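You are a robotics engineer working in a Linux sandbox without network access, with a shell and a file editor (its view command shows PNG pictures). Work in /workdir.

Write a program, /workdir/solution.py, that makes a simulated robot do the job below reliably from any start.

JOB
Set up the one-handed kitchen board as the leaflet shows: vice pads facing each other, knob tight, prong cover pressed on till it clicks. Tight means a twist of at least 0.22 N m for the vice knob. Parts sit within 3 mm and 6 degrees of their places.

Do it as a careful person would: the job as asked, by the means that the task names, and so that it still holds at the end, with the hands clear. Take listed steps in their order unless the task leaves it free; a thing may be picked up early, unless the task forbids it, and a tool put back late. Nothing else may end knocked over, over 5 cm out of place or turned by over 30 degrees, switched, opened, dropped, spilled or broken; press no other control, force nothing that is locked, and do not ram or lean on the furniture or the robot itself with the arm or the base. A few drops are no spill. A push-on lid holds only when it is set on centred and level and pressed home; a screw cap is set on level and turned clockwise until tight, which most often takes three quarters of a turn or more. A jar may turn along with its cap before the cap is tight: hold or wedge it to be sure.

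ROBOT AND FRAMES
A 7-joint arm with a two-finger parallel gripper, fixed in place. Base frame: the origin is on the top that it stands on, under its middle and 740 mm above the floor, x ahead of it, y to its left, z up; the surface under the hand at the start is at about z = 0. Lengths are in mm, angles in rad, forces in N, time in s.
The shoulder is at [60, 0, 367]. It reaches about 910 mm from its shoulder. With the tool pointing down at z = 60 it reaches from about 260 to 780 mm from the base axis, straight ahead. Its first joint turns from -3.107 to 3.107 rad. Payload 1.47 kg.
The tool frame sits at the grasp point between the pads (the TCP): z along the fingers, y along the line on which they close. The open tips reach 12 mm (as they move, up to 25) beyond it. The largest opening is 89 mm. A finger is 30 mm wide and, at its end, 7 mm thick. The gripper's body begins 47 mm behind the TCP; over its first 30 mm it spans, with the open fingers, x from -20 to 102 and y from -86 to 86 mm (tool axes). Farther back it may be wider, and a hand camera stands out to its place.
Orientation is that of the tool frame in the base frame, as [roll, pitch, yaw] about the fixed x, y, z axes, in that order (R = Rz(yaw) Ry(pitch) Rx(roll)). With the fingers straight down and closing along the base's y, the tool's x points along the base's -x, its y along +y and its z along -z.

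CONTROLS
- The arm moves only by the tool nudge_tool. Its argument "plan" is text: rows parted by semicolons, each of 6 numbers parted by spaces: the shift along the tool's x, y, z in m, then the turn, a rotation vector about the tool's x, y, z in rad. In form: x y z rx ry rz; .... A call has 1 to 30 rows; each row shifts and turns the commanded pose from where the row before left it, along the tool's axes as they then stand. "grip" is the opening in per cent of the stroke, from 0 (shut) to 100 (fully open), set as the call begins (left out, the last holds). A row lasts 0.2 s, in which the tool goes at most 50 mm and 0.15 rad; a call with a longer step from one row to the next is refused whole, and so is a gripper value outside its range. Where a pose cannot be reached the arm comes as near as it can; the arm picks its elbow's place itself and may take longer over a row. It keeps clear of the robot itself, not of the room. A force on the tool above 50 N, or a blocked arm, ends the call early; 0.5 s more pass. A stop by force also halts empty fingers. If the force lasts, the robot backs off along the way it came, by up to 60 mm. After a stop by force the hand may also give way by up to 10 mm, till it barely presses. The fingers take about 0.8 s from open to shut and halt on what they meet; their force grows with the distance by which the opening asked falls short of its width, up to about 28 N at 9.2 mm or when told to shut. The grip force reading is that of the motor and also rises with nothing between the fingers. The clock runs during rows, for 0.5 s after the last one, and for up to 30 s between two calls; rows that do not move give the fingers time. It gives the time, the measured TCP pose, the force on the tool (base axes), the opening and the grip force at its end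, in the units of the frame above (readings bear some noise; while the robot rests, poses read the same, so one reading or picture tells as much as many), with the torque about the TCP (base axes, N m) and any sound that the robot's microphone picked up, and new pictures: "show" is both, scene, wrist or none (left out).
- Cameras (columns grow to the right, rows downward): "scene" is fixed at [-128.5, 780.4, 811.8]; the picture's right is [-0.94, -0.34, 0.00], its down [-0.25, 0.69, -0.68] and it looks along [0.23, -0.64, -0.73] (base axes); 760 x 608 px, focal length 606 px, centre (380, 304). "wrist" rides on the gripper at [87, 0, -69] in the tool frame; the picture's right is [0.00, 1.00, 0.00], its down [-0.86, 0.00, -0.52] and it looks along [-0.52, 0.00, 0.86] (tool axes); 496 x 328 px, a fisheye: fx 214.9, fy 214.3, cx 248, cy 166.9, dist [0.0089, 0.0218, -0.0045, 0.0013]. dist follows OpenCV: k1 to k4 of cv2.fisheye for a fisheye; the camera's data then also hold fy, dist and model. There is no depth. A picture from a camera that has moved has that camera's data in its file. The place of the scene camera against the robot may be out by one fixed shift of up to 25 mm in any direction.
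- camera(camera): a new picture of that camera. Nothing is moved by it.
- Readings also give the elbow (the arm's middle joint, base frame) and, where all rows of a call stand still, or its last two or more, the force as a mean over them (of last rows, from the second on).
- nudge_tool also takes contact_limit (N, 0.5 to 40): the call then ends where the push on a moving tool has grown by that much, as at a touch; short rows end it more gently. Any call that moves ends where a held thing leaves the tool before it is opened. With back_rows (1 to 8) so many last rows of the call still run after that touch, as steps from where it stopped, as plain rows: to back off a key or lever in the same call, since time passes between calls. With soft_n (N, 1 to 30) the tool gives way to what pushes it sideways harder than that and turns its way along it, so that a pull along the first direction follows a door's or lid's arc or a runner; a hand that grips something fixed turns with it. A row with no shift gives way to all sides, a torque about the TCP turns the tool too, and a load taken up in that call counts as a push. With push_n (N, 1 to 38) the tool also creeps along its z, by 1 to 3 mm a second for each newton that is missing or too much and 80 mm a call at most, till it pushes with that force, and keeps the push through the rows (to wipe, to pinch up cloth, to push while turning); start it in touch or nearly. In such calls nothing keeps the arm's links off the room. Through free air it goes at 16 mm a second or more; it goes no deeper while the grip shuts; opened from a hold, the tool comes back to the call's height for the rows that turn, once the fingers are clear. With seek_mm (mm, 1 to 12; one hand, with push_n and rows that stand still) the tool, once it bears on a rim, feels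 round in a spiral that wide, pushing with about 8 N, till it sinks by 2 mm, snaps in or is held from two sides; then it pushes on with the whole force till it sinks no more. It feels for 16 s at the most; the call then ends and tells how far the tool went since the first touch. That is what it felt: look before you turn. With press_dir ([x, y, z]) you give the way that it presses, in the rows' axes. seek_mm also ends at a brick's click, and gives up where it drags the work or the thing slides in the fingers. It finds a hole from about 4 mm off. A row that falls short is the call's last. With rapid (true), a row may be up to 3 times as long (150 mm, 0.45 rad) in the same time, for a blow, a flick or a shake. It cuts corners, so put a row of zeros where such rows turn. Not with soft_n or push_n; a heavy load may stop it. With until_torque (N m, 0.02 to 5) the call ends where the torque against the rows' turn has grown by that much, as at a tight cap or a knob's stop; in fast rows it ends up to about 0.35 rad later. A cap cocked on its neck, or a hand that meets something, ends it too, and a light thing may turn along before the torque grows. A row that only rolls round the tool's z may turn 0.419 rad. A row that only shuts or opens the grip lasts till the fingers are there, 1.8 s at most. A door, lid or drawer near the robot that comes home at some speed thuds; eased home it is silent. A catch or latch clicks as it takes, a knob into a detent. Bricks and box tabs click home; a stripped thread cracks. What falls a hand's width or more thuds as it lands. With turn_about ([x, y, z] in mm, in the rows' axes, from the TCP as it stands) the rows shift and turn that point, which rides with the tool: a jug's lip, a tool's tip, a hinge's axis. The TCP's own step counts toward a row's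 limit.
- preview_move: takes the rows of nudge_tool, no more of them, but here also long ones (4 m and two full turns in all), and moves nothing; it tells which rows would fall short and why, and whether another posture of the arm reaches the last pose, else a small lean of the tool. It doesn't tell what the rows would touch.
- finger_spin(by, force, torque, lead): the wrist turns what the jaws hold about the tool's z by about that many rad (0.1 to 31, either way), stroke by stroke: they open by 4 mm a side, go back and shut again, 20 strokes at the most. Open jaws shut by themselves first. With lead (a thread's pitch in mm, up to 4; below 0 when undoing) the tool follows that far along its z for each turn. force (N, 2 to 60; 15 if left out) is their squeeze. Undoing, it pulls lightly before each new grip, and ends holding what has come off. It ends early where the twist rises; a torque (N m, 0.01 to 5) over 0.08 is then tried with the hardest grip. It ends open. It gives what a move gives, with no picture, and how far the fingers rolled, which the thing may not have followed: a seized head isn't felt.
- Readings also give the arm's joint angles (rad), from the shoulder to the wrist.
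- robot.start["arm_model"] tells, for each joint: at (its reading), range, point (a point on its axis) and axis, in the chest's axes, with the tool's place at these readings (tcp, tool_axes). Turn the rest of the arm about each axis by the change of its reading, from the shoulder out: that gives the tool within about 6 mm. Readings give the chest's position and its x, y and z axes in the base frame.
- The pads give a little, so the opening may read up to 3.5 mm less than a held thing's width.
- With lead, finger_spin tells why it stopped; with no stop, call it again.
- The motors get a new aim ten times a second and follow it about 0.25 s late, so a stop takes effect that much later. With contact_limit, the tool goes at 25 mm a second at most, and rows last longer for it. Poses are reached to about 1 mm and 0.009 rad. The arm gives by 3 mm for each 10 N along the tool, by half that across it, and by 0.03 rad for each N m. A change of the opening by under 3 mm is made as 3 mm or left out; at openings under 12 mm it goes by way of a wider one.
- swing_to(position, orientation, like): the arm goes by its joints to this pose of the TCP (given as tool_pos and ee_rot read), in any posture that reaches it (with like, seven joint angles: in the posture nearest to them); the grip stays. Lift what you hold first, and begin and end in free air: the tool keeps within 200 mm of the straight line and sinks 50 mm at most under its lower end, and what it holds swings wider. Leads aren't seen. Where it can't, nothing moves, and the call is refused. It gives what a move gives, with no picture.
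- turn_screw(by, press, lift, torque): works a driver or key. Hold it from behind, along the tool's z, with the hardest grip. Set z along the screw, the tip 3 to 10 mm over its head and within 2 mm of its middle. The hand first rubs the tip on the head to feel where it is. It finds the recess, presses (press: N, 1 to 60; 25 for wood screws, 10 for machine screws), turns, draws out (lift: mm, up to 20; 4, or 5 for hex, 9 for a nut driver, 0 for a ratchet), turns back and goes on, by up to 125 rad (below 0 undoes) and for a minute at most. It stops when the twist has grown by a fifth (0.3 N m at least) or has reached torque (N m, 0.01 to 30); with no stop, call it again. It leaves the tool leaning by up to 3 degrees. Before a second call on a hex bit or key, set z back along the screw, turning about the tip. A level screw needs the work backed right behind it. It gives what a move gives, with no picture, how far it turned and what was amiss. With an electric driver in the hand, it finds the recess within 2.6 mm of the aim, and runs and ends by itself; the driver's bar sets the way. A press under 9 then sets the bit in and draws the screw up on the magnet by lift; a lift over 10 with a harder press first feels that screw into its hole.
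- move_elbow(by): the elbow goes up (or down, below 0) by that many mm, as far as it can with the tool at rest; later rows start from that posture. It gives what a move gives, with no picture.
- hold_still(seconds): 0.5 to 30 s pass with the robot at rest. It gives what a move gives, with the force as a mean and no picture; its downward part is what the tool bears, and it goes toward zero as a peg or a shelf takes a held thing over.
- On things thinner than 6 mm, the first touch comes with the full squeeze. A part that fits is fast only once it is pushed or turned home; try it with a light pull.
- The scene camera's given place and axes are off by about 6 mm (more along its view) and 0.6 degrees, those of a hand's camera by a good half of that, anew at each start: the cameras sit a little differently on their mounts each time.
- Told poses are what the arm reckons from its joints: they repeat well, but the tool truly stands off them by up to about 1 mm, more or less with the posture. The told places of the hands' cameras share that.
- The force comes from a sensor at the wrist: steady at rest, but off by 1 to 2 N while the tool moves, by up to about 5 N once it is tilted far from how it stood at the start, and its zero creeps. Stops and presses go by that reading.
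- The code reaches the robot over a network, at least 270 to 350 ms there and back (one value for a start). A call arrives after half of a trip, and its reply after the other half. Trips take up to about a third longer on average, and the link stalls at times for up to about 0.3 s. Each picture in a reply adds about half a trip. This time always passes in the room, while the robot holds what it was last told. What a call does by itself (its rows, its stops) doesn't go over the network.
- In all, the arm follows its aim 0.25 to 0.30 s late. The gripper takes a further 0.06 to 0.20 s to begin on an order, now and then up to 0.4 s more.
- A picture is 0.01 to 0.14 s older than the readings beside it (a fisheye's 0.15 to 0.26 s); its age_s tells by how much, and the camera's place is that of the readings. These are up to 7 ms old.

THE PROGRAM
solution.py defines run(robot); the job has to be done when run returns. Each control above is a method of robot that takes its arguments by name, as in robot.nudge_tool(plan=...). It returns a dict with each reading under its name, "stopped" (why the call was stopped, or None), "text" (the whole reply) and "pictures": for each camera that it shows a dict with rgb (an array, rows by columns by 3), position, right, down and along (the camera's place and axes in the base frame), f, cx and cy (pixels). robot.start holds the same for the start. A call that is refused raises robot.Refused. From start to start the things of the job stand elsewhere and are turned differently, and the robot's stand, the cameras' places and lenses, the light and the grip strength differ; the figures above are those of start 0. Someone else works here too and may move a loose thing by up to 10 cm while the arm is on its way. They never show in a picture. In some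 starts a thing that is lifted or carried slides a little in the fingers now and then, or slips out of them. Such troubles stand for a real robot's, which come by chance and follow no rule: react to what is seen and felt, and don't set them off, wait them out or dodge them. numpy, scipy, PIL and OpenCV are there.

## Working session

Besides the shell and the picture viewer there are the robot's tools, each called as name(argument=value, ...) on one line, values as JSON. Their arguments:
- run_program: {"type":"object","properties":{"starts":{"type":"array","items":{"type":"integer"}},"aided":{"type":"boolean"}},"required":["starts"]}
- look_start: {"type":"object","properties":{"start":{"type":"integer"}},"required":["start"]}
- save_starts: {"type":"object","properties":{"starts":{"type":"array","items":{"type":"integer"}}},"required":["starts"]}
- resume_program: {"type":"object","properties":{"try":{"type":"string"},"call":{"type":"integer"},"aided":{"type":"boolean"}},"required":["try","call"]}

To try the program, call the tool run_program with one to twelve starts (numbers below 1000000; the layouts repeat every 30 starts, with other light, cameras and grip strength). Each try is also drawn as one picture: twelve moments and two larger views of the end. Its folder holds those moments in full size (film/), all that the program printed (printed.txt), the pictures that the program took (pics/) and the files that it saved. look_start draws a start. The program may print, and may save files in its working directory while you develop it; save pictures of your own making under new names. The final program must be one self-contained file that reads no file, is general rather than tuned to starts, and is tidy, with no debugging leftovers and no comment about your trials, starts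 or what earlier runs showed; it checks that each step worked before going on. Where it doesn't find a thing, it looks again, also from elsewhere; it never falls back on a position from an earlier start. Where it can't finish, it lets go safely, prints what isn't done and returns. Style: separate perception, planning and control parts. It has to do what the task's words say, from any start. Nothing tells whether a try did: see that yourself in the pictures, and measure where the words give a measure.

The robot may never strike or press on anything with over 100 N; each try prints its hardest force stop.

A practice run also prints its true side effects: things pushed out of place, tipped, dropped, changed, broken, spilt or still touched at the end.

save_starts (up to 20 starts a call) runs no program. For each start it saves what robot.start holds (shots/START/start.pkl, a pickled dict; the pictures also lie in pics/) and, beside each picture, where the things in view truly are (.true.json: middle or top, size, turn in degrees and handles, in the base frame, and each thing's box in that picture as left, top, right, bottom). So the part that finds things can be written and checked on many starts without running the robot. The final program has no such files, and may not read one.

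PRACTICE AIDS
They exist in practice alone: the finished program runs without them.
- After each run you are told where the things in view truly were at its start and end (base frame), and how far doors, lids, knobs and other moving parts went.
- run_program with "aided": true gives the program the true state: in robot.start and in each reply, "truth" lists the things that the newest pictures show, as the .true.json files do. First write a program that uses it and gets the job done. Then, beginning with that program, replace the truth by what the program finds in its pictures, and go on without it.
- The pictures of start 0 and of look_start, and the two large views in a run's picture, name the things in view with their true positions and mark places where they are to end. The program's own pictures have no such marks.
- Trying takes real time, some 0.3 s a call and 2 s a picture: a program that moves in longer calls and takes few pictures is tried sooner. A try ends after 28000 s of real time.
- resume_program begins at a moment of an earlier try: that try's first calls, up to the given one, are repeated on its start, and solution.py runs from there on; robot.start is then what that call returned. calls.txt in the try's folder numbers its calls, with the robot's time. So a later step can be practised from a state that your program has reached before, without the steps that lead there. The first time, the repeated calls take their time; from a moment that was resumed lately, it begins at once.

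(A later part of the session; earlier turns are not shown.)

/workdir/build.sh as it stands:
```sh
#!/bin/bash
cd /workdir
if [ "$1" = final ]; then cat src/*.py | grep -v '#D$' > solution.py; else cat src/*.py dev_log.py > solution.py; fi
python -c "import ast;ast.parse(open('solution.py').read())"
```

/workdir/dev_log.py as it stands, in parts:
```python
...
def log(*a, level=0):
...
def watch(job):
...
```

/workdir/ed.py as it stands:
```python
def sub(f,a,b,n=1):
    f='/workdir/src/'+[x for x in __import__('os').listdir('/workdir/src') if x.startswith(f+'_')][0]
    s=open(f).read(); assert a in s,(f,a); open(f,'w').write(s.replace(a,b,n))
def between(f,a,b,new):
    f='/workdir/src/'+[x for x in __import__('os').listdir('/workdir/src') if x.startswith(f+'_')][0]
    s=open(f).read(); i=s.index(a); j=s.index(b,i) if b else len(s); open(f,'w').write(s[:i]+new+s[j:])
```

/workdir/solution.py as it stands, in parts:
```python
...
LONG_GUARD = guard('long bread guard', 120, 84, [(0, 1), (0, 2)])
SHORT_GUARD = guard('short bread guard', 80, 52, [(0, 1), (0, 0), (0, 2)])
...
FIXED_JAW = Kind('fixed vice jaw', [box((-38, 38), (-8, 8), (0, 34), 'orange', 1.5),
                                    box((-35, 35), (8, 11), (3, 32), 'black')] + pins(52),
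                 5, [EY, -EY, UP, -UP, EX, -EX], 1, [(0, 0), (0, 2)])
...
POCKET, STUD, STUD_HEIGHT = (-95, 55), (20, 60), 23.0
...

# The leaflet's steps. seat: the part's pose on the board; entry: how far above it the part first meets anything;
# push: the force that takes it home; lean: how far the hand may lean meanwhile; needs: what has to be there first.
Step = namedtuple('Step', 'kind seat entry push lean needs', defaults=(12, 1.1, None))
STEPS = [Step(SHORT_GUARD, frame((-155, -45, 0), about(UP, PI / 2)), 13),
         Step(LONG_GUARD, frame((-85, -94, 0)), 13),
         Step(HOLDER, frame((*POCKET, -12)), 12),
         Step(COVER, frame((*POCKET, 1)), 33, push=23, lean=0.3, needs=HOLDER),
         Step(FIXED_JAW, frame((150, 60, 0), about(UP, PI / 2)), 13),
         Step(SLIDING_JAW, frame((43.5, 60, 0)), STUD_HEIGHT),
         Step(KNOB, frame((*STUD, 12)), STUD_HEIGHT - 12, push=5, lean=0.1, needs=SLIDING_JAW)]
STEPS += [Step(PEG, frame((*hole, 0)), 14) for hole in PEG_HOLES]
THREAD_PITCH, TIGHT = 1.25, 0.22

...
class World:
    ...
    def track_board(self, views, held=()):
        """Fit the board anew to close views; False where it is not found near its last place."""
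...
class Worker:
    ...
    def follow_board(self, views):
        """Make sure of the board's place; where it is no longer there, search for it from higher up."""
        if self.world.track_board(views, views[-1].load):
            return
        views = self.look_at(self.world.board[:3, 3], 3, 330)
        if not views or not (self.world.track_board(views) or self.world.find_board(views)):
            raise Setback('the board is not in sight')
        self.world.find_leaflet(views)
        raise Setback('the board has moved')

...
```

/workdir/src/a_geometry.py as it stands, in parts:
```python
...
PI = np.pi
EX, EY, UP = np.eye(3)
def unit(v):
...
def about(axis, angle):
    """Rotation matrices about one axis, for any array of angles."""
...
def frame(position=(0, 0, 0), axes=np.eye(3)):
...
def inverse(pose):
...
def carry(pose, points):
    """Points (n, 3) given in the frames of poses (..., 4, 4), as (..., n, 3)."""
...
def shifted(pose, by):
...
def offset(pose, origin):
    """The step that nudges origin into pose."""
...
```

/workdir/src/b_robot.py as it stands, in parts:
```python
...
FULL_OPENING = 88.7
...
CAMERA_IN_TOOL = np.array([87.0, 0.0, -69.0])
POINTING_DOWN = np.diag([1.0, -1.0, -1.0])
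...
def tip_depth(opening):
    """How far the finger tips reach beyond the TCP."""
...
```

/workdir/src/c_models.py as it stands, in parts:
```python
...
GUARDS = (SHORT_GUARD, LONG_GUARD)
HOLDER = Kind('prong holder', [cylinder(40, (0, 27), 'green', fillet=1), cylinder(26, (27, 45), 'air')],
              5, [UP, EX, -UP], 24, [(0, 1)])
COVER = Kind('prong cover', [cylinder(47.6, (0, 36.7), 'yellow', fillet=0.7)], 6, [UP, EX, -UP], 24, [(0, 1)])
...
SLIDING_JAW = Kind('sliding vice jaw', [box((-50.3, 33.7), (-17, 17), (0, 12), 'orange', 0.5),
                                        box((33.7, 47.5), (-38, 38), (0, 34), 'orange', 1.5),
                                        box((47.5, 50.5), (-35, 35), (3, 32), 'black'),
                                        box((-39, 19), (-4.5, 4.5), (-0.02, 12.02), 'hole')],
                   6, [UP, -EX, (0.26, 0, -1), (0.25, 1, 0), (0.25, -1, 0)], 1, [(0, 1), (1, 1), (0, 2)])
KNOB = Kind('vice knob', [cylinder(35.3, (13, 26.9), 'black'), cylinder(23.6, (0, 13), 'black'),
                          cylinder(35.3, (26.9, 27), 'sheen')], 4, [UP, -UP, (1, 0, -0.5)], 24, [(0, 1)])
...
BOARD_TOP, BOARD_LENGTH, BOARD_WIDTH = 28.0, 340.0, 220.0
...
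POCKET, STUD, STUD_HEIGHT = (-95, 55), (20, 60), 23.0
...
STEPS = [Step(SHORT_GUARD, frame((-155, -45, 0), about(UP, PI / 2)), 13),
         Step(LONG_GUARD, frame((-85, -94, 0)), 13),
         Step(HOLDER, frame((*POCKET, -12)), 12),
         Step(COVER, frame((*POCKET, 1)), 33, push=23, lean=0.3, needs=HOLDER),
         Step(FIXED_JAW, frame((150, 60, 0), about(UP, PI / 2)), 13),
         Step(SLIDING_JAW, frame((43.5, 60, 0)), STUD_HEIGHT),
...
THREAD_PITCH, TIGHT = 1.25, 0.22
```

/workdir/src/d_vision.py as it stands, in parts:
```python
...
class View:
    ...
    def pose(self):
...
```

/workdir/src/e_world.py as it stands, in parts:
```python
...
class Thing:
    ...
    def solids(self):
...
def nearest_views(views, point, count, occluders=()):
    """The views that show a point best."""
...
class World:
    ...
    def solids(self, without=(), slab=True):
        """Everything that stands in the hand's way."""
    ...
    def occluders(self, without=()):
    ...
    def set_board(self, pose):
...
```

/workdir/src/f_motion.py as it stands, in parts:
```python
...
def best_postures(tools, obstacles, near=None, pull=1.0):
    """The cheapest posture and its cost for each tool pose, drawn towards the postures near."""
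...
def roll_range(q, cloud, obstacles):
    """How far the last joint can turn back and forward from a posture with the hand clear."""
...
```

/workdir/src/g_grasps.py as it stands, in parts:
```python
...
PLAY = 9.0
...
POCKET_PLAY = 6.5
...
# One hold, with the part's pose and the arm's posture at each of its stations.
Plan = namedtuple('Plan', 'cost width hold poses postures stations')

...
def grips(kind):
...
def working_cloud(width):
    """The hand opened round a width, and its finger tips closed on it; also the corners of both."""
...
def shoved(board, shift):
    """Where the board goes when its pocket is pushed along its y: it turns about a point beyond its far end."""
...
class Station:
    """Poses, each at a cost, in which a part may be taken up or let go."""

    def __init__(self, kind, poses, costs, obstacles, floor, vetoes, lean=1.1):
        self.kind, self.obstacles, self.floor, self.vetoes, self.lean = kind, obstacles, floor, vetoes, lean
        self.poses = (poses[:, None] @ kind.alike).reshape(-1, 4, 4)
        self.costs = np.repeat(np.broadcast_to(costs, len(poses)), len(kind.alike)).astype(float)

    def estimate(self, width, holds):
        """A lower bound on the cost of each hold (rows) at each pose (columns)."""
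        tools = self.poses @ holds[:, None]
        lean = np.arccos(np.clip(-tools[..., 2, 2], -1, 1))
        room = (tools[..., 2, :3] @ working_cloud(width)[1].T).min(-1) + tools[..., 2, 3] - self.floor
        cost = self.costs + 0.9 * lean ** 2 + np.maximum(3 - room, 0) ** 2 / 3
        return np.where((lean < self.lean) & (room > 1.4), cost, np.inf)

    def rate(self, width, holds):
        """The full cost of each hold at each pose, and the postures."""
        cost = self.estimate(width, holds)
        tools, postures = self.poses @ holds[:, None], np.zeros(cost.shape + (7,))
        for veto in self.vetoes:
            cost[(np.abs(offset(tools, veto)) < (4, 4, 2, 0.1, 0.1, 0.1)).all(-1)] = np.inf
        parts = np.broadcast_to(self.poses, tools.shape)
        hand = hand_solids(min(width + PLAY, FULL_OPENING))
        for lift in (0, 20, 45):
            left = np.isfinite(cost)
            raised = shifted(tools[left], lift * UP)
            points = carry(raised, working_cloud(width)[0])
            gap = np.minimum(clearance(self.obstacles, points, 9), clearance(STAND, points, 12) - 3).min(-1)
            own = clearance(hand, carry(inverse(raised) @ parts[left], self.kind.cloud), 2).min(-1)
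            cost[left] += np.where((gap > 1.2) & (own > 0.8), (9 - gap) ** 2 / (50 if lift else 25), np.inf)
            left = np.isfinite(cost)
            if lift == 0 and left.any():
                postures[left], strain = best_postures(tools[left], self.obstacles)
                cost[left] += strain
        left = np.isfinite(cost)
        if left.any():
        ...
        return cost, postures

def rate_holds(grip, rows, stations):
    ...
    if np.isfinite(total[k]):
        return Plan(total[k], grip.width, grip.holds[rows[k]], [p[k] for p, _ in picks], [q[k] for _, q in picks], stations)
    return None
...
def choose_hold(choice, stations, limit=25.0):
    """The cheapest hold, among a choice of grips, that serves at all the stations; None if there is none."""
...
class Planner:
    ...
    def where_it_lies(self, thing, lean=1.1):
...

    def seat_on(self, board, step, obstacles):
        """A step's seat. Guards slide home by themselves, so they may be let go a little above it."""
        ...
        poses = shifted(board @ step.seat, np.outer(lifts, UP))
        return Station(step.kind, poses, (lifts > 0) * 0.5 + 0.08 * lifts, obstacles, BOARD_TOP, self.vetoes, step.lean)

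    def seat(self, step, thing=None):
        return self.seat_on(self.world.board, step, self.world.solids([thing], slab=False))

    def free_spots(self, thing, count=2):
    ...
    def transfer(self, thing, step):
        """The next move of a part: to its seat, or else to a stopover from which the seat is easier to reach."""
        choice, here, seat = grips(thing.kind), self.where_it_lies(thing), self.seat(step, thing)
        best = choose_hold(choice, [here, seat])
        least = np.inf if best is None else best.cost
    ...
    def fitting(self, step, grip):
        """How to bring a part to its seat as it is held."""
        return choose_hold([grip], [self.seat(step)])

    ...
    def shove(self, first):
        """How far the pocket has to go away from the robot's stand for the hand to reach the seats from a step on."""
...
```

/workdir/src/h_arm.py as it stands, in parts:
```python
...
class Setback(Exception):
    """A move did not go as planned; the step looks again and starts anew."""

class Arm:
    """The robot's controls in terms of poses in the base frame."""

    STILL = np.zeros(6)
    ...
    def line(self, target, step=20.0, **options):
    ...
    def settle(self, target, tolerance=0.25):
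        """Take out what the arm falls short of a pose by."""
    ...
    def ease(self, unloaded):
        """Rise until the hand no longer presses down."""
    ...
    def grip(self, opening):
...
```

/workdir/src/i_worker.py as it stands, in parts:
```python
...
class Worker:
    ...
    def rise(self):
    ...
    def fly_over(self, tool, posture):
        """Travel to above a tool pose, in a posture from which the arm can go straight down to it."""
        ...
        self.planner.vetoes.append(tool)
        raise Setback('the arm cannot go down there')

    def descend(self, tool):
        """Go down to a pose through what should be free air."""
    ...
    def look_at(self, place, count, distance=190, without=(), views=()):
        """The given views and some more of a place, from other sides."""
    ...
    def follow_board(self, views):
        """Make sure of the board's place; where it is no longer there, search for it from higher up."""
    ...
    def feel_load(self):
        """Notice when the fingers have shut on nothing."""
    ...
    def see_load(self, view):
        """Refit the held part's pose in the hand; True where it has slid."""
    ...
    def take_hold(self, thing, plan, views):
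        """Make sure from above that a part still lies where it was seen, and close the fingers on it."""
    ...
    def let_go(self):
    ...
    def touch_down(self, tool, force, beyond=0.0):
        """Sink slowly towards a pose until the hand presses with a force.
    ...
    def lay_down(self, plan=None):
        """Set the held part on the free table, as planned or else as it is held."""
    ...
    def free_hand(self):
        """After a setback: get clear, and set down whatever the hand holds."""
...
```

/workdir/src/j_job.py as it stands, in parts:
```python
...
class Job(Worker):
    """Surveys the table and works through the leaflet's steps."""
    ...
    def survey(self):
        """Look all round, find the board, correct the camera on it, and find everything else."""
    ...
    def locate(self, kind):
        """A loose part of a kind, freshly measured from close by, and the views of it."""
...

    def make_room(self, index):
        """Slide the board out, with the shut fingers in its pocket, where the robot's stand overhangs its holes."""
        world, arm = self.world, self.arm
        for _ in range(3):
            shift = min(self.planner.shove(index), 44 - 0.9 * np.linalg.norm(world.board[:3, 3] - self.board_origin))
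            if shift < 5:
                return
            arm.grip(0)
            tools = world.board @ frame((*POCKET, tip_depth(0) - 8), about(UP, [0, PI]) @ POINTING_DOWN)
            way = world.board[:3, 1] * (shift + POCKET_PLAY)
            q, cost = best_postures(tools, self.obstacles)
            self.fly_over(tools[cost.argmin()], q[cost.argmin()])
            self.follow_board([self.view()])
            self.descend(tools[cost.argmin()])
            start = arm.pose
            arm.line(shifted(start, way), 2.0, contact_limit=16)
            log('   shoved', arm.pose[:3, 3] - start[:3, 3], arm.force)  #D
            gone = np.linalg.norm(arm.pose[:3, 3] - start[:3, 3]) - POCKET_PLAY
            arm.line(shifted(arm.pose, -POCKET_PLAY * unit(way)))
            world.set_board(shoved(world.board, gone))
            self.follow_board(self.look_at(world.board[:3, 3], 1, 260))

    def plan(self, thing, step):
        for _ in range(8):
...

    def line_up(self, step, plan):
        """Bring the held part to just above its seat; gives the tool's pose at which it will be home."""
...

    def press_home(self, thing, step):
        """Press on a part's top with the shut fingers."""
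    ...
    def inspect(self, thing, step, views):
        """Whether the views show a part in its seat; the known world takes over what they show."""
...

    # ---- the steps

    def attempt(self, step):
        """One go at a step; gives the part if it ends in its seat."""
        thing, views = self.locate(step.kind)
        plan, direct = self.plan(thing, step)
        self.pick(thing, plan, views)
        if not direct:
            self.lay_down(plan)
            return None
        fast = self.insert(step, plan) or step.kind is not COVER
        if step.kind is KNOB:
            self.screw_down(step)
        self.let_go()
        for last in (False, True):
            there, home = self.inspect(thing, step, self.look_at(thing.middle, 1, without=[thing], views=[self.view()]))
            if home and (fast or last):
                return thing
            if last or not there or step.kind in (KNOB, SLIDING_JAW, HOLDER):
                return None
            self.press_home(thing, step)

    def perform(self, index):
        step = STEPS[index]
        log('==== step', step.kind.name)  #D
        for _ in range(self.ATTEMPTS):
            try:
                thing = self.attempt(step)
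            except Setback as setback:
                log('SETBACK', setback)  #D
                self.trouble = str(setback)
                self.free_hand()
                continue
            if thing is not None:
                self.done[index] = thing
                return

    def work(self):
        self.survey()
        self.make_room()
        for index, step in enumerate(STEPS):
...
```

```bash
cd /workdir && cat > e2.py <<'E'
from ed import *
sub('g',"'cost width hold poses postures stations'","'cost width hold poses postures'")
sub('g',"[q[k] for _, q in picks], stations)","[q[k] for _, q in picks])")
sub('g','''    """Poses, each at a cost, in which a part may be taken up or let go."""

    def __init__(self, kind, poses, costs, obstacles, floor, vetoes, lean=1.1):
        self.kind, self.obstacles, self.floor, self.vetoes, self.lean = kind, obstacles, floor, vetoes, lean
''','''    """Poses, each at a cost, in which a part may be taken up or let go.

    The hand keeps a margin from the floor and the obstacles, leans by no more than lean, and shuns the vetoed poses.
    """

    def __init__(self, kind, poses, costs, obstacles, floor, vetoes, lean=1.1, margin=1.4):
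        self.kind, self.obstacles, self.floor, self.vetoes = kind, obstacles, floor, vetoes
        self.lean, self.margin = lean, margin
''')
sub('g','(room > 1.4)','(room > self.margin)')
sub('g','(gap > 1.2) & (own > 0.8)','(gap > self.margin - 0.2) & (own > self.margin - 0.6)')
sub('g','''    def seat_on(self, board, step, obstacles):''','''    def seat_on(self, board, step, obstacles, margin=1.4):''')
sub('g','''        return Station(step.kind, poses, (lifts > 0) * 0.5 + 0.08 * lifts, obstacles, BOARD_TOP, self.vetoes, step.lean)

    def seat(self, step, thing=None):
        return self.seat_on(self.world.board, step, self.world.solids([thing], slab=False))
''','''        costs = (lifts > 0) * 0.5 + 0.08 * lifts
        return Station(step.kind, poses, costs, obstacles, BOARD_TOP, self.vetoes, step.lean, margin)
''')
sub('g','''        choice, here, seat = grips(thing.kind), self.where_it_lies(thing), self.seat(step, thing)
''','''        choice, here = grips(thing.kind), self.where_it_lies(thing)
        seat = self.seat_on(self.world.board, step, self.world.solids([thing], slab=False))
''')
sub('g','''        return choose_hold([grip], [self.seat(step)])''','''        seat = self.seat_on(self.world.board, step, self.world.solids(slab=False), margin=0.0)
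        seat.lean += 0.06
        return choose_hold([grip], [seat], 40)''')
sub('h','''

class Arm:''','''

class OutOfReach(Setback):
    """The arm cannot go down to a pose that the planner took for reachable."""


class Arm:''')
sub('i',"raise Setback('the arm cannot go down there')","raise OutOfReach('the arm cannot go down there')")
between('j','    def make_room','    def plan(self','''    def make_room(self, index):
        """Slide the board out, with the shut fingers in its pocket, where the robot's stand overhangs its holes."""
        world, arm = self.world, self.arm
        in_pocket = frame((*POCKET, tip_depth(0) - 8), about(UP, [0, PI]) @ POINTING_DOWN)
        for _ in range(3):
            shift = min(self.planner.shove(index), 44 - 0.9 * np.linalg.norm(world.board[:3, 3] - self.board_origin))
            if shift < 5:
                return
            arm.grip(0)
            q, cost = best_postures(world.board @ in_pocket, self.obstacles)
            self.fly_over(world.board @ in_pocket[cost.argmin()], q[cost.argmin()])
            self.follow_board([self.view()])
            self.descend(world.board @ in_pocket[cost.argmin()])
            start, way = arm.pose, world.board[:3, 1]
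            arm.line(shifted(start, (shift + POCKET_PLAY) * way), 2.0, contact_limit=16)
            log('   shoved', arm.pose[:3, 3] - start[:3, 3], arm.force)  #D
            world.set_board(shoved(world.board, max(0.0, (arm.pose - start)[:3, 3] @ way - POCKET_PLAY)))
            arm.line(shifted(arm.pose, -POCKET_PLAY * way))
            self.follow_board(self.look_at(world.board[:3, 3], 1, 260))

''')
between('j','    def line_up','    def press_home','''    def line_up(self, step):
        """Bring the held part to just above its seat.

        Gives the tool's pose at which the part is to be let go, and how far above that it may first meet something.
        """
        world = self.world
        for _ in range(8):
            plan = self.planner.fitting(step, self.grip)
            if plan is None:
                break
            goal = inverse(world.board) @ plan.poses[0]
            drop = step.entry - (goal[2, 3] - step.seat[2, 3])
            try:
                self.fly_over(plan.poses[0] @ inverse(self.in_hand), plan.postures[0])
            except OutOfReach:
                continue
            for close in (False, True):
                view = self.view()
                slid = self.see_load(view)
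                self.follow_board([view])
                if slid or np.linalg.norm((world.board @ goal - plan.poses[0])[:3, 3]) > 4:
                    break
                tool = world.board @ goal @ inverse(self.in_hand)
                if close:
                    self.arm.settle(shifted(tool, (drop + 3) * UP), 0.2)
                    return tool, drop
                self.descend(shifted(tool, (drop + 5) * UP))
        raise Setback('the part cannot be fitted as it is held')

    def insert(self, step):
        """Set the held part into its seat and push it home; a knob is only set onto its stud. True at a click."""
        arm = self.arm
        for attempt in range(4):
            tool, drop = self.line_up(step)
            log('   lined up', offset(arm.pose, tool))  #D
            allowed = drop - 1.2 if step.kind is KNOB else min(0.4 * drop, 5)
            beyond = -step.push / Arm.STIFFNESS if drop < step.entry - 1 else 3
            above, clicked = self.touch_down(tool, step.push, beyond)
            if above > allowed and attempt:
                unloaded = arm.force
                arm.run([Arm.STILL] * 4, push_n=min(step.push, 12), seek_mm=4, press_dir=(-arm.pose[2, :3]).tolist())
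                above = arm.pose[2, 3] - tool[2, 3]
                log('   seek', above, arm.reply['text'][-300:].replace('\\n', ' '))  #D
                arm.ease(unloaded)
            self.feel_load()
            if above < allowed:
                return clicked
            if self.unsure and abs(above - drop) < 6:
                # A picture leaves open how far along the line of sight the part has slid; the touch tells.
                sight = unit(self.in_hand[:3, 3] - CAMERA_IN_TOOL)
                self.in_hand = shifted(self.in_hand, sight * (above - drop) / max(-tool[2, :3] @ sight, 0.5))
                self.unsure = False
            arm.line(shifted(arm.pose, (drop + 6 - above) * UP), 3)
            self.feel_load()
        raise Setback('the part does not go in')

    def screw_down(self, step):
        """Turn the held knob clockwise, stroke by stroke, until it is tight; True once that twist has been felt."""
        arm, world = self.arm, self.world
        floor = (world.board @ step.seat @ inverse(self.in_hand))[2, 3]
        back, forward = roll_range(arm.joints, working_cloud(self.width)[0], world.solids(slab=False))
        origin, roll, turned, unloaded = arm.pose, 0.0, 0.0, self.free_twist
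        log('   rolls', back, forward, arm.joints, unloaded, arm.moment)  #D
        for _ in range(int(60 / (forward - back)) + 2 if forward - back > 0.5 else 0):
            start = arm.joints[6]
            free = arm.roll(forward - roll, 0.1, THREAD_PITCH, until_torque=TIGHT + 0.1)
            turned += arm.joints[6] - start
            for _ in range(0 if free else 4):
                if unloaded - arm.moment[2] < TIGHT + 0.05 and arm.joints[6] < start + forward - roll:
                    arm.roll(0.04, 0.02)
                    log('   stroke on', round(unloaded - arm.moment[2], 3))  #D
            twist = unloaded - arm.moment[2]
            log('   stroke', round(turned, 1), round(twist, 3), arm.force, arm.pose[:3, 3] - origin[:3, 3], round(arm.pose[2, 3] - floor, 1))  #D
            if twist > TIGHT + 0.05:
                return True
            arm.grip(self.width + PLAY)
            arm.roll(start + back - roll - arm.joints[6])
            roll, depth = back, min(THREAD_PITCH * turned / (2 * PI), origin[2, 3] - floor)
            arm.settle(origin @ frame((0, 0, depth), about(UP, back)), 0.3)
            unloaded = arm.moment[2]
            arm.grip(0)
            self.feel_load()
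        return False

''')
between('j','    # ---- the steps',None,'''    # ---- the steps

    def fetch(self, index):
        """Take up a step's part so that it can be fitted; False where it only got as far as a stopover."""
        step = STEPS[index]
        thing, views = self.locate(step.kind)
        if step.kind is KNOB and np.linalg.norm((thing.pose - self.world.board @ step.seat)[:2, 3]) < 3:
            # A knob that sits on its stud is screwed on from there.
            plan = choose_hold(grips(KNOB), [self.planner.where_it_lies(thing, step.lean)])
            if plan is not None:
                self.arm.grip(plan.width + PLAY)
                self.take_hold(thing, plan, views)
                return True
        plan, direct = self.plan(thing, step)
        self.take_hold(thing, plan, views)
        self.rise()
        if not direct:
            self.lay_down(plan)
        return direct

    def attempt(self, index):
        """One go at a step; gives the part if it ends in its seat."""
        step = STEPS[index]
        if step.kind in GUARDS:
            self.make_room(index)
        if not self.fetch(index):
            return None
        on_stud = step.kind is KNOB and (self.arm.pose @ self.in_hand)[2, 3] < BOARD_TOP + STUD_HEIGHT + 1
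        clicked = not on_stud and self.insert(step)
        fast = self.screw_down(step) if step.kind is KNOB else clicked or step.kind is not COVER
        thing = self.let_go()
        for last in (False, True):
            there, home = self.inspect(thing, step, self.look_at(thing.middle, 1, without=[thing], views=[self.view()]))
            if home and fast:
                return thing
            if last or not there or step.kind in (KNOB, SLIDING_JAW, HOLDER):
                thing.seat = None
                return None
            self.press_home(thing, step)
            fast = True

    def perform(self, index):
        log('==== step', STEPS[index].kind.name)  #D
        for _ in range(self.ATTEMPTS):
            try:
                thing = self.attempt(index)
            except (Setback, self.arm.robot.Refused) as setback:
                log('SETBACK', setback)  #D
                self.troubles[index] = str(setback)
                self.free_hand()
                continue
            if thing is not None:
                self.done[index] = thing
                return

    def check(self):
        """Look over the finished board; a step whose part has left its seat counts as not done."""
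        world = self.world
        self.arm.grip(FULL_OPENING)
        views = [view for x in (-90, 90) for view in self.look_at(carry(world.board, x * EX[None])[0], 2, 230)]
        for index, thing in list(self.done.items()):
            near = nearest_views(views, thing.middle, 3, world.occluders([thing]))
            if near and not self.inspect(thing, STEPS[index], near)[1]:
                if not self.inspect(thing, STEPS[index], self.look_at(thing.middle, 3, without=[thing]))[1]:
                    del self.done[index]

    def work(self):
        self.survey()
        for _ in range(2):
            for index, step in enumerate(STEPS):
                fitted = [thing.kind for thing in self.done.values()]
                if index not in self.done and step.needs in fitted + [None] and step.under not in fitted:
                    self.perform(index)
            self.check()
            if len(self.done) == len(STEPS):
                return

    def finish(self):
        """Leave the hand empty and clear of the board, and tell how things stand."""
        self.free_hand()
        self.arm.line(shifted(self.arm.pose, max(0, 220 - self.arm.pose[2, 3]) * UP))
        for index, step in enumerate(STEPS):
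            if index not in self.done:
                print('Not done: %s (%s).' % (step.kind.name, self.troubles.get(index, 'it is not in its place')))
        if len(self.done) == len(STEPS):
            print('The board is set up.')


def run(robot):
    job = Job(robot)
    watch(job)  #D
    try:
        job.work()
    except (Setback, robot.Refused) as trouble:
        print('Stopped: %s.' % trouble)
    job.finish()
''')
E
python e2.py; sed -n 1,229p src/a_geometry.py | grep -n 'def \|class '; cat src/d_vision.py
```

```text
23:def unit(v):
28:def rot(vector):
34:def rotvec(matrix):
38:def about(axis, angle):
43:def frame(position=(0, 0, 0), axes=np.eye(3)):
50:def inverse(pose):
55:def carry(pose, points):
60:def shifted(pose, by):
64:def nudged(pose, step):
70:def offset(pose, origin):
76:def swing_onto(a, b):
84:def spread(half, step):
90:class Solid:
93:    def __init__(self, pose, half, round_=False, colour=None, fillet=0.0):
97:    def moved(self, pose):
100:    def grown(self, by):
103:    def local(self, points):
106:    def distance(self, points):
116:    def hit(self, origin, rays):
131:    def reach(self, directions):
140:    def ring(self, step):
144:    def patches(self, step):
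162:    def edges(self, step, eye=None):
181:    def cloud(self, step):
189:def box(x, y, z, colour=None, fillet=0.0):
195:def cylinder(diameter, z, colour=None, at=(0, 0), fillet=0.0):
200:def placed(solids, pose):
204:def first_hit(solids, origin, rays):
216:def clearance(solids, points, limit=60.0):
# =============================================================================
# Perception: pictures, and fitting models to them
# =============================================================================

# Middle and half width of the hue in degrees, and the least saturation.
HUES = {'red': (-2, 14, 0.33), 'orange': (23, 10, 0.57), 'yellow': (45, 9, 0.53), 'green': (130, 40, 0.2),
        'blue': (218, 22, 0.42), 'wood': (33, 9, 0.27)}
# Weights on red, green and blue that give nothing for grey and most for the colour.
CHROMA = {'red': (1, -0.8, -0.2), 'orange': (1, -0.5, -0.5), 'yellow': (0.5, 0.5, -1), 'green': (-0.6, 1, -0.4),
          'blue': (-0.8, -0.2, 1), 'wood': (0.7, 0.3, -1)}
# Greys from dark to light; None is whatever lies behind.
GREYS = ['black', 'hole', 'sheen', None, 'white']


def ramp(value, middle, width):
    return np.clip((value - middle) / width, -1, 1)


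def sample(image, pixels):
    """Image values at pixel positions (..., 2); nothing outside the image."""
    flat = pixels.reshape(-1, 2).astype(np.float32)
    padded = np.zeros((-(-max(len(flat), 1) // 1024) * 1024, 2), np.float32)
    padded[:len(flat)] = flat
    values = cv2.remap(image, padded.reshape(-1, 1024, 2), None, cv2.INTER_LINEAR)
    return values.reshape(-1, *image.shape[2:])[:len(flat)].reshape(pixels.shape[:-1] + image.shape[2:])


class Calibration:
    """What the hand camera differs by from its told data."""

    def __init__(self):
        self.nominal, self.mount = None, np.eye(4)
        self.gains = np.ones(3, np.float32)
        self.glare = 0.0


class View:
    """One picture of the hand camera."""

    def __init__(self, picture, tool, opening, calibration):
        self.data, self.calibration = picture, calibration
        axes = Rotation.from_matrix(np.stack([picture[k] for k in ('right', 'down', 'along')], 1)).as_matrix()
        if calibration.nominal is None:
            calibration.nominal = inverse(tool) @ frame(picture['position'], axes)
        # The camera's axes are told more finely than the tool's; the arm is steered by the tool's position.
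        self.tool = frame(tool[:3, 3], axes @ calibration.nominal[:3, :3].T)
        self.hand = placed(hand_solids(opening) + [box((-20, 25), (-70, 70), (-80, -44))], self.tool)
        self.opening, self.load = opening, []
        self.angles = np.linspace(0, 1.5, 300)
        self.develop()

    def develop(self):
        self.rgb = self.data['rgb'].astype(np.float32) / 255 * self.calibration.gains
        self.hue, self.saturation, self.value = cv2.split(cv2.cvtColor(self.rgb, cv2.COLOR_RGB2HSV))
        self.grey, self.chroma = self.rgb.mean(2), self.value * self.saturation
        self.tints = {}

    @property
    def pose(self):
        return self.tool @ self.calibration.nominal @ self.calibration.mount

    @property
    def eye(self):
        return self.pose[:3, 3]

    def bend(self, angle):
        k, square = self.data['dist'], angle * angle
        return angle * (1 + square * (k[0] + square * (k[1] + square * (k[2] + square * k[3]))))

    def project(self, points):
        pose, d = self.pose, self.data
        p = (points - pose[:3, 3]) @ pose[:3, :3]
        radius = np.maximum(np.hypot(p[..., 0], p[..., 1]), 1e-9)
        scale = self.bend(np.minimum(np.arctan2(radius, p[..., 2]), 1.5)) / radius
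        return p[..., :2] * scale[..., None] * (d['f'], d['fy']) + (d['cx'], d['cy'])

    def rays(self, pixels):
        d = self.data
        p = (pixels - (d['cx'], d['cy'])) / (d['f'], d['fy'])
        angle = np.interp(np.linalg.norm(p, axis=-1), self.bend(self.angles), self.angles)[..., None]
        return np.concatenate([unit(p) * np.sin(angle), np.cos(angle)], -1) @ self.pose[:3, :3].T

    def inside(self, pixels, margin=2):
        size = np.array(self.grey.shape[::-1])
        radius = np.linalg.norm(pixels - (self.data['cx'], self.data['cy']), axis=-1)
        return ((pixels > margin) & (pixels < size - 1 - margin)).all(-1) & (radius < size[0] / 2 - 4 - margin)

    def sees(self, points, occluders=(), slack=1.5):
        """Which points are in the picture with nothing in front of them."""
        lines = points - self.eye
        solids = [s.grown(slack) for s in self.hand + STAND + list(occluders)]
        free = first_hit(solids, self.eye, unit(lines))[0] > np.linalg.norm(lines, axis=-1) - 3 * slack - 1
        return free & self.inside(self.project(points))

    def onto_level(self, pixels, height):
        rays = self.rays(pixels)
        return self.eye + rays * ((height - self.eye[2]) / np.minimum(rays[..., 2], -1e-3))[..., None]

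    def scale(self, point):
        """Pixels for each mm at a point."""
        return self.data['f'] / np.linalg.norm(point - self.eye, axis=-1)

    def tint(self, colour):
        """For each pixel, from -1 to 1: how much it speaks for this hue. Deep shade says little."""
        if colour not in self.tints:
            middle, width, least = HUES[colour]
            tests = [ramp(-np.abs((self.hue - middle + 180) % 360 - 180), -width, 3),
                     ramp(self.saturation, least, 0.08), ramp(self.chroma, 0.05, 0.02)]
            if colour == 'wood':
                tests += [ramp(-self.saturation, -0.62, 0.06), ramp(self.chroma, 0.1, 0.03)]
            self.tints[colour] = np.maximum(np.minimum.reduce(tests), -np.clip((self.value - 0.1) / 0.12, 0.05, 1))
        return self.tints[colour]

    def evidence(self, colour, region):
        """The same for any colour of a model; greys are judged against the plain ground in a region."""
        if colour in HUES:
            return self.tint(colour)
        if colour in ('white', 'dim'):
            light = self.rgb.min(2)
            white = ramp(light / np.percentile(light, 95), 0.62, 0.12)
            return white if colour == 'white' else -white
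        if colour == 'hole':
            return np.full_like(self.grey, 0.5)
        plain = ramp(-self.chroma, -0.1, 0.03)
        ground = np.median(np.r_[self.value[region & (plain > 0)], 0.4])
        contrast = np.log((self.value + 0.03) / (ground + 0.03))
        if colour == 'steel':
            contrast = np.abs(contrast) if ground > 0.65 else contrast
            return np.minimum(np.clip(contrast / 0.15 - 0.7, -0.7, 1.5), plain + 0.5)
        return np.minimum(np.clip(-contrast / 0.3 - (0.4 if colour == 'sheen' else 0.9), -1, 0.7), plain)


class Matcher:
    """Scores poses of a shape by the colours that the views show where it would be."""

    def __init__(self, shape, views, around, occluders, span=None):
        self.shape, self.sights = shape, []
        span = shape.radius + 45 if span is None else span
        for view in views:
            rows, columns = np.mgrid[0:view.grey.shape[0]:2, 0:view.grey.shape[1]:2]
            pixels = np.stack([columns, rows], -1) + 0.5
            reach = span * view.scale(around) * 1.4 + 3
            near = view.inside(pixels) & (np.linalg.norm(pixels - view.project(around), axis=-1) < reach)
            if not near.any():
                continue
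            known = np.zeros(near.shape, np.float32)
            known[near] = view.sees(view.onto_level(pixels[near], around[2]), occluders)
            known = cv2.resize(known, view.grey.shape[::-1], interpolation=cv2.INTER_NEAREST)
            maps = [(shape.colours == c, (view.evidence(c, known > 0) * known).astype(np.float32))
                    for c in np.unique(shape.colours)]
            self.sights.append((view, known, maps))

    def project(self, poses):
        points = carry(poses, self.shape.points)
        middles = carry(poses, self.shape.centre[None])[:, 0]
        for view, known, maps in self.sights:
            towards = ((view.eye - middles)[:, None] @ poses[:, :3, :3])[:, 0]
            areas = self.shape.shown[(towards @ Shape.DIRECTIONS.T).argmax(1)] * view.scale(middles)[:, None] ** 2
            yield view.project(points), areas, known, maps

    def scores(self, poses):
        """Pixels that agree with each pose, less those that do not."""
        total = np.zeros(len(poses))
        for pixels, areas, _, maps in self.project(poses):
            for patches, evidence in maps:
                total += (sample(evidence, pixels[:, patches]) * areas[:, patches]).sum(1)
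        return total

    def agreement(self, pose):
        """The share, from -1 to 1, of the pixels in sight that agree with the pose, and their number."""
        seen = sum((sample(known, pixels) * areas).sum() for pixels, areas, known, _ in self.project(pose[None]))
        return self.scores(pose[None])[0] / max(seen, 1.0), seen

    def search(self, poses, scatter, rounds=5, keep=8, brood=10):
        """For each group of poses (g, n, 4, 4), the best pose and its score after random steps of a shrinking size."""
        rng, groups = np.random.default_rng(1), np.arange(len(poses))
        centre, back = frame(self.shape.centre), frame(-self.shape.centre)
        scores = self.scores(poses.reshape(-1, 4, 4)).reshape(len(poses), -1)
        for k in range(rounds):
            best = groups[:, None], np.argsort(-scores, 1)[:, :keep]
            parents = np.repeat(poses[best], brood, 1)
            young = nudged(parents @ centre, rng.normal(size=parents.shape[:2] + (6,)) * scatter * 0.65 ** k) @ back
            poses = np.concatenate([poses[best], young], 1)
            scores = np.concatenate([scores[best], self.scores(young.reshape(-1, 4, 4)).reshape(len(poses), -1)], 1)
        return poses[groups, scores.argmax(1)], scores.max(1)


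def edge_channel(colour, other):
    """Weights on red, green and blue that fall across the border from one colour to the other."""
    if colour in CHROMA and other != colour:
        return CHROMA[colour]
    if colour in GREYS and other in CHROMA:
        return -np.array(CHROMA[other])
    if colour in GREYS and other in GREYS and colour != other:
        return np.full(3, np.sign(GREYS.index(colour) - GREYS.index(other)) / 3)
    return np.zeros(3)


class Edges:
    """Points on the outlines of placed solids, and how far from them one view shows the outlines."""

    def __init__(self, solids, view, occluders, reach):
        solids = [s for s in solids if s.colour != 'air']
        step = 3.0 / view.scale(solids[0].pose[:3, 3])
        lines = [s.edges(step * (3 if s.half.max() > 100 else 1), view.eye) for s in solids]
        points, tangents = (np.concatenate(column) for column in zip(*lines))
        owner = np.repeat(np.arange(len(solids)), [len(line[0]) for line in lines])
        rays = unit(points - view.eye)
        distance = np.linalg.norm(points - view.eye, axis=1)
        outward = unit(np.cross(rays, tangents))
        middles = np.array([s.pose[:3, 3] for s in solids])
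        outward *= np.where(((points - middles[owner]) * outward).sum(1) < 0, -1, 1)[:, None]
        inner_depth, inner = first_hit(solids, view.eye, unit(points - 0.15 * outward - view.eye))
        scenery = solids + [s for s in occluders if s.colour == solids[0].colour]
        outer = first_hit(scenery, view.eye, unit(points + 0.3 * outward - view.eye))[1]
        colours = [s.colour for s in scenery] + [None]
        channels = np.array([[edge_channel(a.colour, b) for b in colours] for a in solids], float)[inner, outer]
        clear = view.sees(points, occluders, 0.3) & view.sees(points + outward / view.scale(points)[:, None], occluders, 0.3)
        keep = clear & (inner == owner) & channels.any(1) & (inner_depth > distance - 4)
        for k, solid in enumerate(solids):
            local = np.abs(outward[owner == k] @ solid.pose[:3, :3])
            corner = np.hypot(local[:, 0], local[:, 1]) + local[:, 2] if solid.round else local.sum(1)
            points[owner == k] -= (solid.fillet * (corner - 1))[:, None] * outward[owner == k]
        self.points, outward, tangents = points[keep], outward[keep], tangents[keep]
        self.colours = np.array(colours, object)[owner[keep]]
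        pixels = view.project(self.points)
        slopes = np.stack([view.project(self.points + 0.1 * axis) - pixels for axis in np.eye(3)], -1) / 0.1
        normals = unit((slopes @ tangents[..., None])[..., 0] @ np.array([[0, 1.0], [-1, 0]]))
        normals *= np.sign(((slopes @ outward[..., None])[..., 0] * normals).sum(1))[:, None]
        self.gradients = (normals[:, None] @ slopes)[:, 0]
        self.measure(view, pixels, normals, channels[keep], reach)

    def measure(self, view, pixels, normals, channels, reach):
        ticks = np.arange(-reach - 1.5, reach + 1.6, 0.5)
        profiles = sum(sample(view.rgb, pixels[:, None] + ticks[:, None] * normals[:, None]
                              + side * normals[:, None, ::-1] * (1, -1)) for side in (-0.7, 0, 0.7)) / 3
        profiles = (profiles * channels[:, None]).sum(-1)
        fall = profiles[:, :-4] + profiles[:, 1:-3] - profiles[:, 3:-1] - profiles[:, 4:]
        ticks, rows = ticks[2:-2], np.arange(len(fall))
        peak = (fall[:, 1:-1] * np.exp(-0.5 * (ticks[1:-1] / (reach + 1)) ** 2)).argmax(1) + 1
        left, top, right = fall[rows, peak - 1], fall[rows, peak], fall[rows, peak + 1]
        self.misses = ticks[peak] + np.clip(0.25 * (left - right) / np.minimum(left - 2 * top + right, -1e-6), -0.5, 0.5)
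        self.misses -= view.calibration.glare * ((self.colours == 'white') * 1.0 - (self.colours == 'hole'))
        self.weights = np.clip((top - 0.025) / 0.06, 0, 1) * (np.abs(self.misses) < reach + 0.25)

    def slopes(self, origin):
        """How the outlines move in the picture with a shift, and with a turn about the origin."""
        return np.hstack([self.gradients, np.cross(self.points - origin, self.gradients)])

    @property
    def close(self):
        return self.weights * (np.abs(self.misses) < 1.0)


def robust_step(slopes, misses, weights, prior, sigma, scale):
    """Least squares step that gives little heed to stray misses and is drawn towards the prior."""
    step = np.zeros(len(prior))
    for k in range(6):
        w = weights / (1 + ((misses - slopes @ step) / (scale * (3 if k == 0 else 1))) ** 2)
        information = (slopes.T * w) @ slopes + np.diag(1 / sigma ** 2)
        step = np.linalg.solve(information, (slopes.T * w) @ misses + prior / sigma ** 2)
    return step


def fit_edges(solids, prior, sigma, views, occluders=(), reaches=(5, 3, 2, 1.5), axes=np.eye(3)):
    """The pose near the prior at which the solids' outlines lie on those in the views.

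    sigma is the prior's spread along and about the given axes. Also gives the share of outline that fits.
    """
    pose, basis = prior, np.kron(np.eye(2), axes)
    for reach in reaches:
        edges = [Edges(placed(solids, pose), view, occluders, reach) for view in views]
        slopes = np.concatenate([e.slopes(pose[:3, 3]) for e in edges]) @ basis
        # Blur makes all outlines seem a little wider or narrower; a seventh unknown takes that up.
        step = robust_step(np.column_stack([slopes, np.ones(len(slopes))]), np.concatenate([e.misses for e in edges]),
                           np.concatenate([e.weights for e in edges]), np.r_[offset(prior, pose) @ basis, 0],
                           np.r_[sigma, 0.2], 0.25 + 0.15 * reach)
        pose = nudged(pose, basis @ step[:6])
    return pose, sum(e.close.sum() for e in edges) / max(len(slopes), 25)


def fit_part(kind, pose, tight, loose, views, occluders, axes=np.eye(3)):
    """Fit a part within the tight spread, or within the loose one where that fits clearly better."""
    centred, prior = placed(kind.solids, frame(-kind.centre)), pose @ frame(kind.centre)
    pose, quality = fit_edges(centred, prior, tight, views, occluders, axes=axes)
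    if loose is not None:
        free, free_quality = fit_edges(centred, prior, loose, views, occluders, (8, 5, 3, 2, 1.5), axes=axes)
        if free_quality > quality + 0.08:
            pose, quality = free, free_quality
    return pose @ frame(-kind.centre), quality


def calibrate(board, views, occluders):
    """Correct the camera's mount from views of the board all round; gives the board's pose."""
    calibration = views[0].calibration
    sigma = np.array([20, 20, 1.0, 0.003, 0.003, 0.1, 4, 4, 4, 0.01, 0.01, 0.01, 0.3])
    level = frame((*board[:2, 3], BOARD_TOP), board[:3, :3])
    for reach in (8, 6, 4, 2, 1.5, 1.5):
        edges = [Edges(placed(BOARD_MARKS, board), view, occluders, reach) for view in views]
        slopes = np.concatenate([np.column_stack([
            e.slopes(board[:3, 3]), -e.slopes(view.eye) @ np.kron(np.eye(2), view.pose[:3, :3]),
            (e.colours == 'white') * 1.0 - (e.colours == 'hole')]) for e, view in zip(edges, views)])
        prior = np.r_[offset(level, board), offset(np.eye(4), calibration.mount), -calibration.glare]
        step = robust_step(slopes, np.concatenate([e.misses for e in edges]), np.concatenate([e.weights for e in edges]),
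                           prior, sigma, 0.25 + 0.15 * reach)
        board = nudged(board, step[:6])
        calibration.mount = calibration.mount @ frame(step[6:9], rot(step[9:12]))
        calibration.glare += step[12]
    return board, sum(e.close.sum() for e in edges) / max(len(slopes), 25)
```

```bash
cd /workdir && cat > e3.py <<'E'
from ed import *
between('c',"# The leaflet's steps.","STEPS += ",'''# The leaflet's steps. seat: the part's pose on the board; entry: how far above it the part first meets anything;
# push: the force that takes it home; lean: how far the hand may lean meanwhile; needs: what has to be there first;
# under: what shuts it in later on.
Step = namedtuple('Step', 'kind seat entry push lean needs under', defaults=(12, 1.1, None, None))
STEPS = [Step(SHORT_GUARD, frame((-155, -45, 0), about(UP, PI / 2)), 13),
         Step(LONG_GUARD, frame((-85, -94, 0)), 13),
         Step(HOLDER, frame((*POCKET, -12)), 12, under=COVER),
         Step(COVER, frame((*POCKET, 1)), 33, push=23, lean=0.3, needs=HOLDER),
         Step(FIXED_JAW, frame((150, 60, 0), about(UP, PI / 2)), 13),
         Step(SLIDING_JAW, frame((43.5, 60, 0)), STUD_HEIGHT, under=KNOB),
         Step(KNOB, frame((*STUD, 12)), STUD_HEIGHT - 12, push=5, lean=0.1, needs=SLIDING_JAW)]
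''')
between('j','    def screw_down','    def press_home','''    def screw_down(self, step):
        """Turn the held knob clockwise, stroke by stroke; True once the hand, at rest, bears the twist asked for."""
        arm, world = self.arm, self.world
        origin, zero, unloaded = arm.pose, arm.joints[6], arm.moment[2]
        travel = origin[2, 3] - (world.board @ step.seat @ inverse(self.in_hand))[2, 3]
        back, forward = roll_range(arm.joints, working_cloud(self.width)[0], world.solids(slab=False))
        log('   rolls', back, forward, arm.joints, arm.moment)  #D
        turned = 0.0
        for _ in range(int(60 / (forward - back)) + 2 if forward - back > 0.5 else 0):
            start = arm.joints[6]
            free = arm.roll(zero + forward - start, 0.1, THREAD_PITCH, until_torque=TIGHT + 0.1)
            for _ in range(0 if free else 4):
                log('   stroke on', round(unloaded - arm.moment[2], 3), arm.joints[6])  #D
                if unloaded - arm.moment[2] < TIGHT + 0.06:
                    arm.roll(0.03)
            turned += arm.joints[6] - start
            log('   stroke', round(turned, 1), round(unloaded - arm.moment[2], 3), arm.force, arm.pose[:3, 3] - origin[:3, 3], round(travel, 1))  #D
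            if unloaded - arm.moment[2] > TIGHT + 0.04:
                return True
            arm.grip(self.width + PLAY)
            arm.roll(zero + back - arm.joints[6])
            depth = min(THREAD_PITCH * turned / (2 * PI), travel)
            arm.settle(origin @ frame((0, 0, depth), about(UP, back)), 0.3)
            unloaded = arm.moment[2]
            arm.grip(0)
            self.feel_load()
        return False

''')
between('j','    def check(self)','    def finish','''    def check(self):
        """Look over the finished board; a step whose part has left its seat counts as not done."""
        world = self.world
        self.arm.grip(FULL_OPENING)
        views = [view for end in carry(world.board, np.outer((-90, 90), EX)) for view in self.look_at(end, 2, 230)]
        for index, thing in list(self.done.items()):
            step, near = STEPS[index], nearest_views(views, thing.middle, 3, world.occluders([thing]))
            if step.under is None and not (near and self.inspect(thing, step, near)[1]):
                if not self.inspect(thing, step, self.look_at(thing.middle, 3, without=[thing]))[1]:
                    del self.done[index]

    def work(self):
        self.survey()
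        for _ in range(2):
            for index, step in enumerate(STEPS):
                fitted = [thing.kind for thing in self.done.values()]
                if index not in self.done and step.needs in fitted + [None] and step.under not in fitted:
                    self.perform(index)
            log('==== check')  #D
            self.check()
            if len(self.done) == len(STEPS):
                return

''')
sub('i','''        if self.world.track_board(views, views[-1].load):''','''        if views and self.world.track_board(views, views[-1].load):''')
E
python e3.py; ./build.sh; python -m pyflakes solution.py 2>&1 | head; grep -n "\.pick(\|\.seat(" src/*.py
```

```text
python3.13: No module named pyflakes
```

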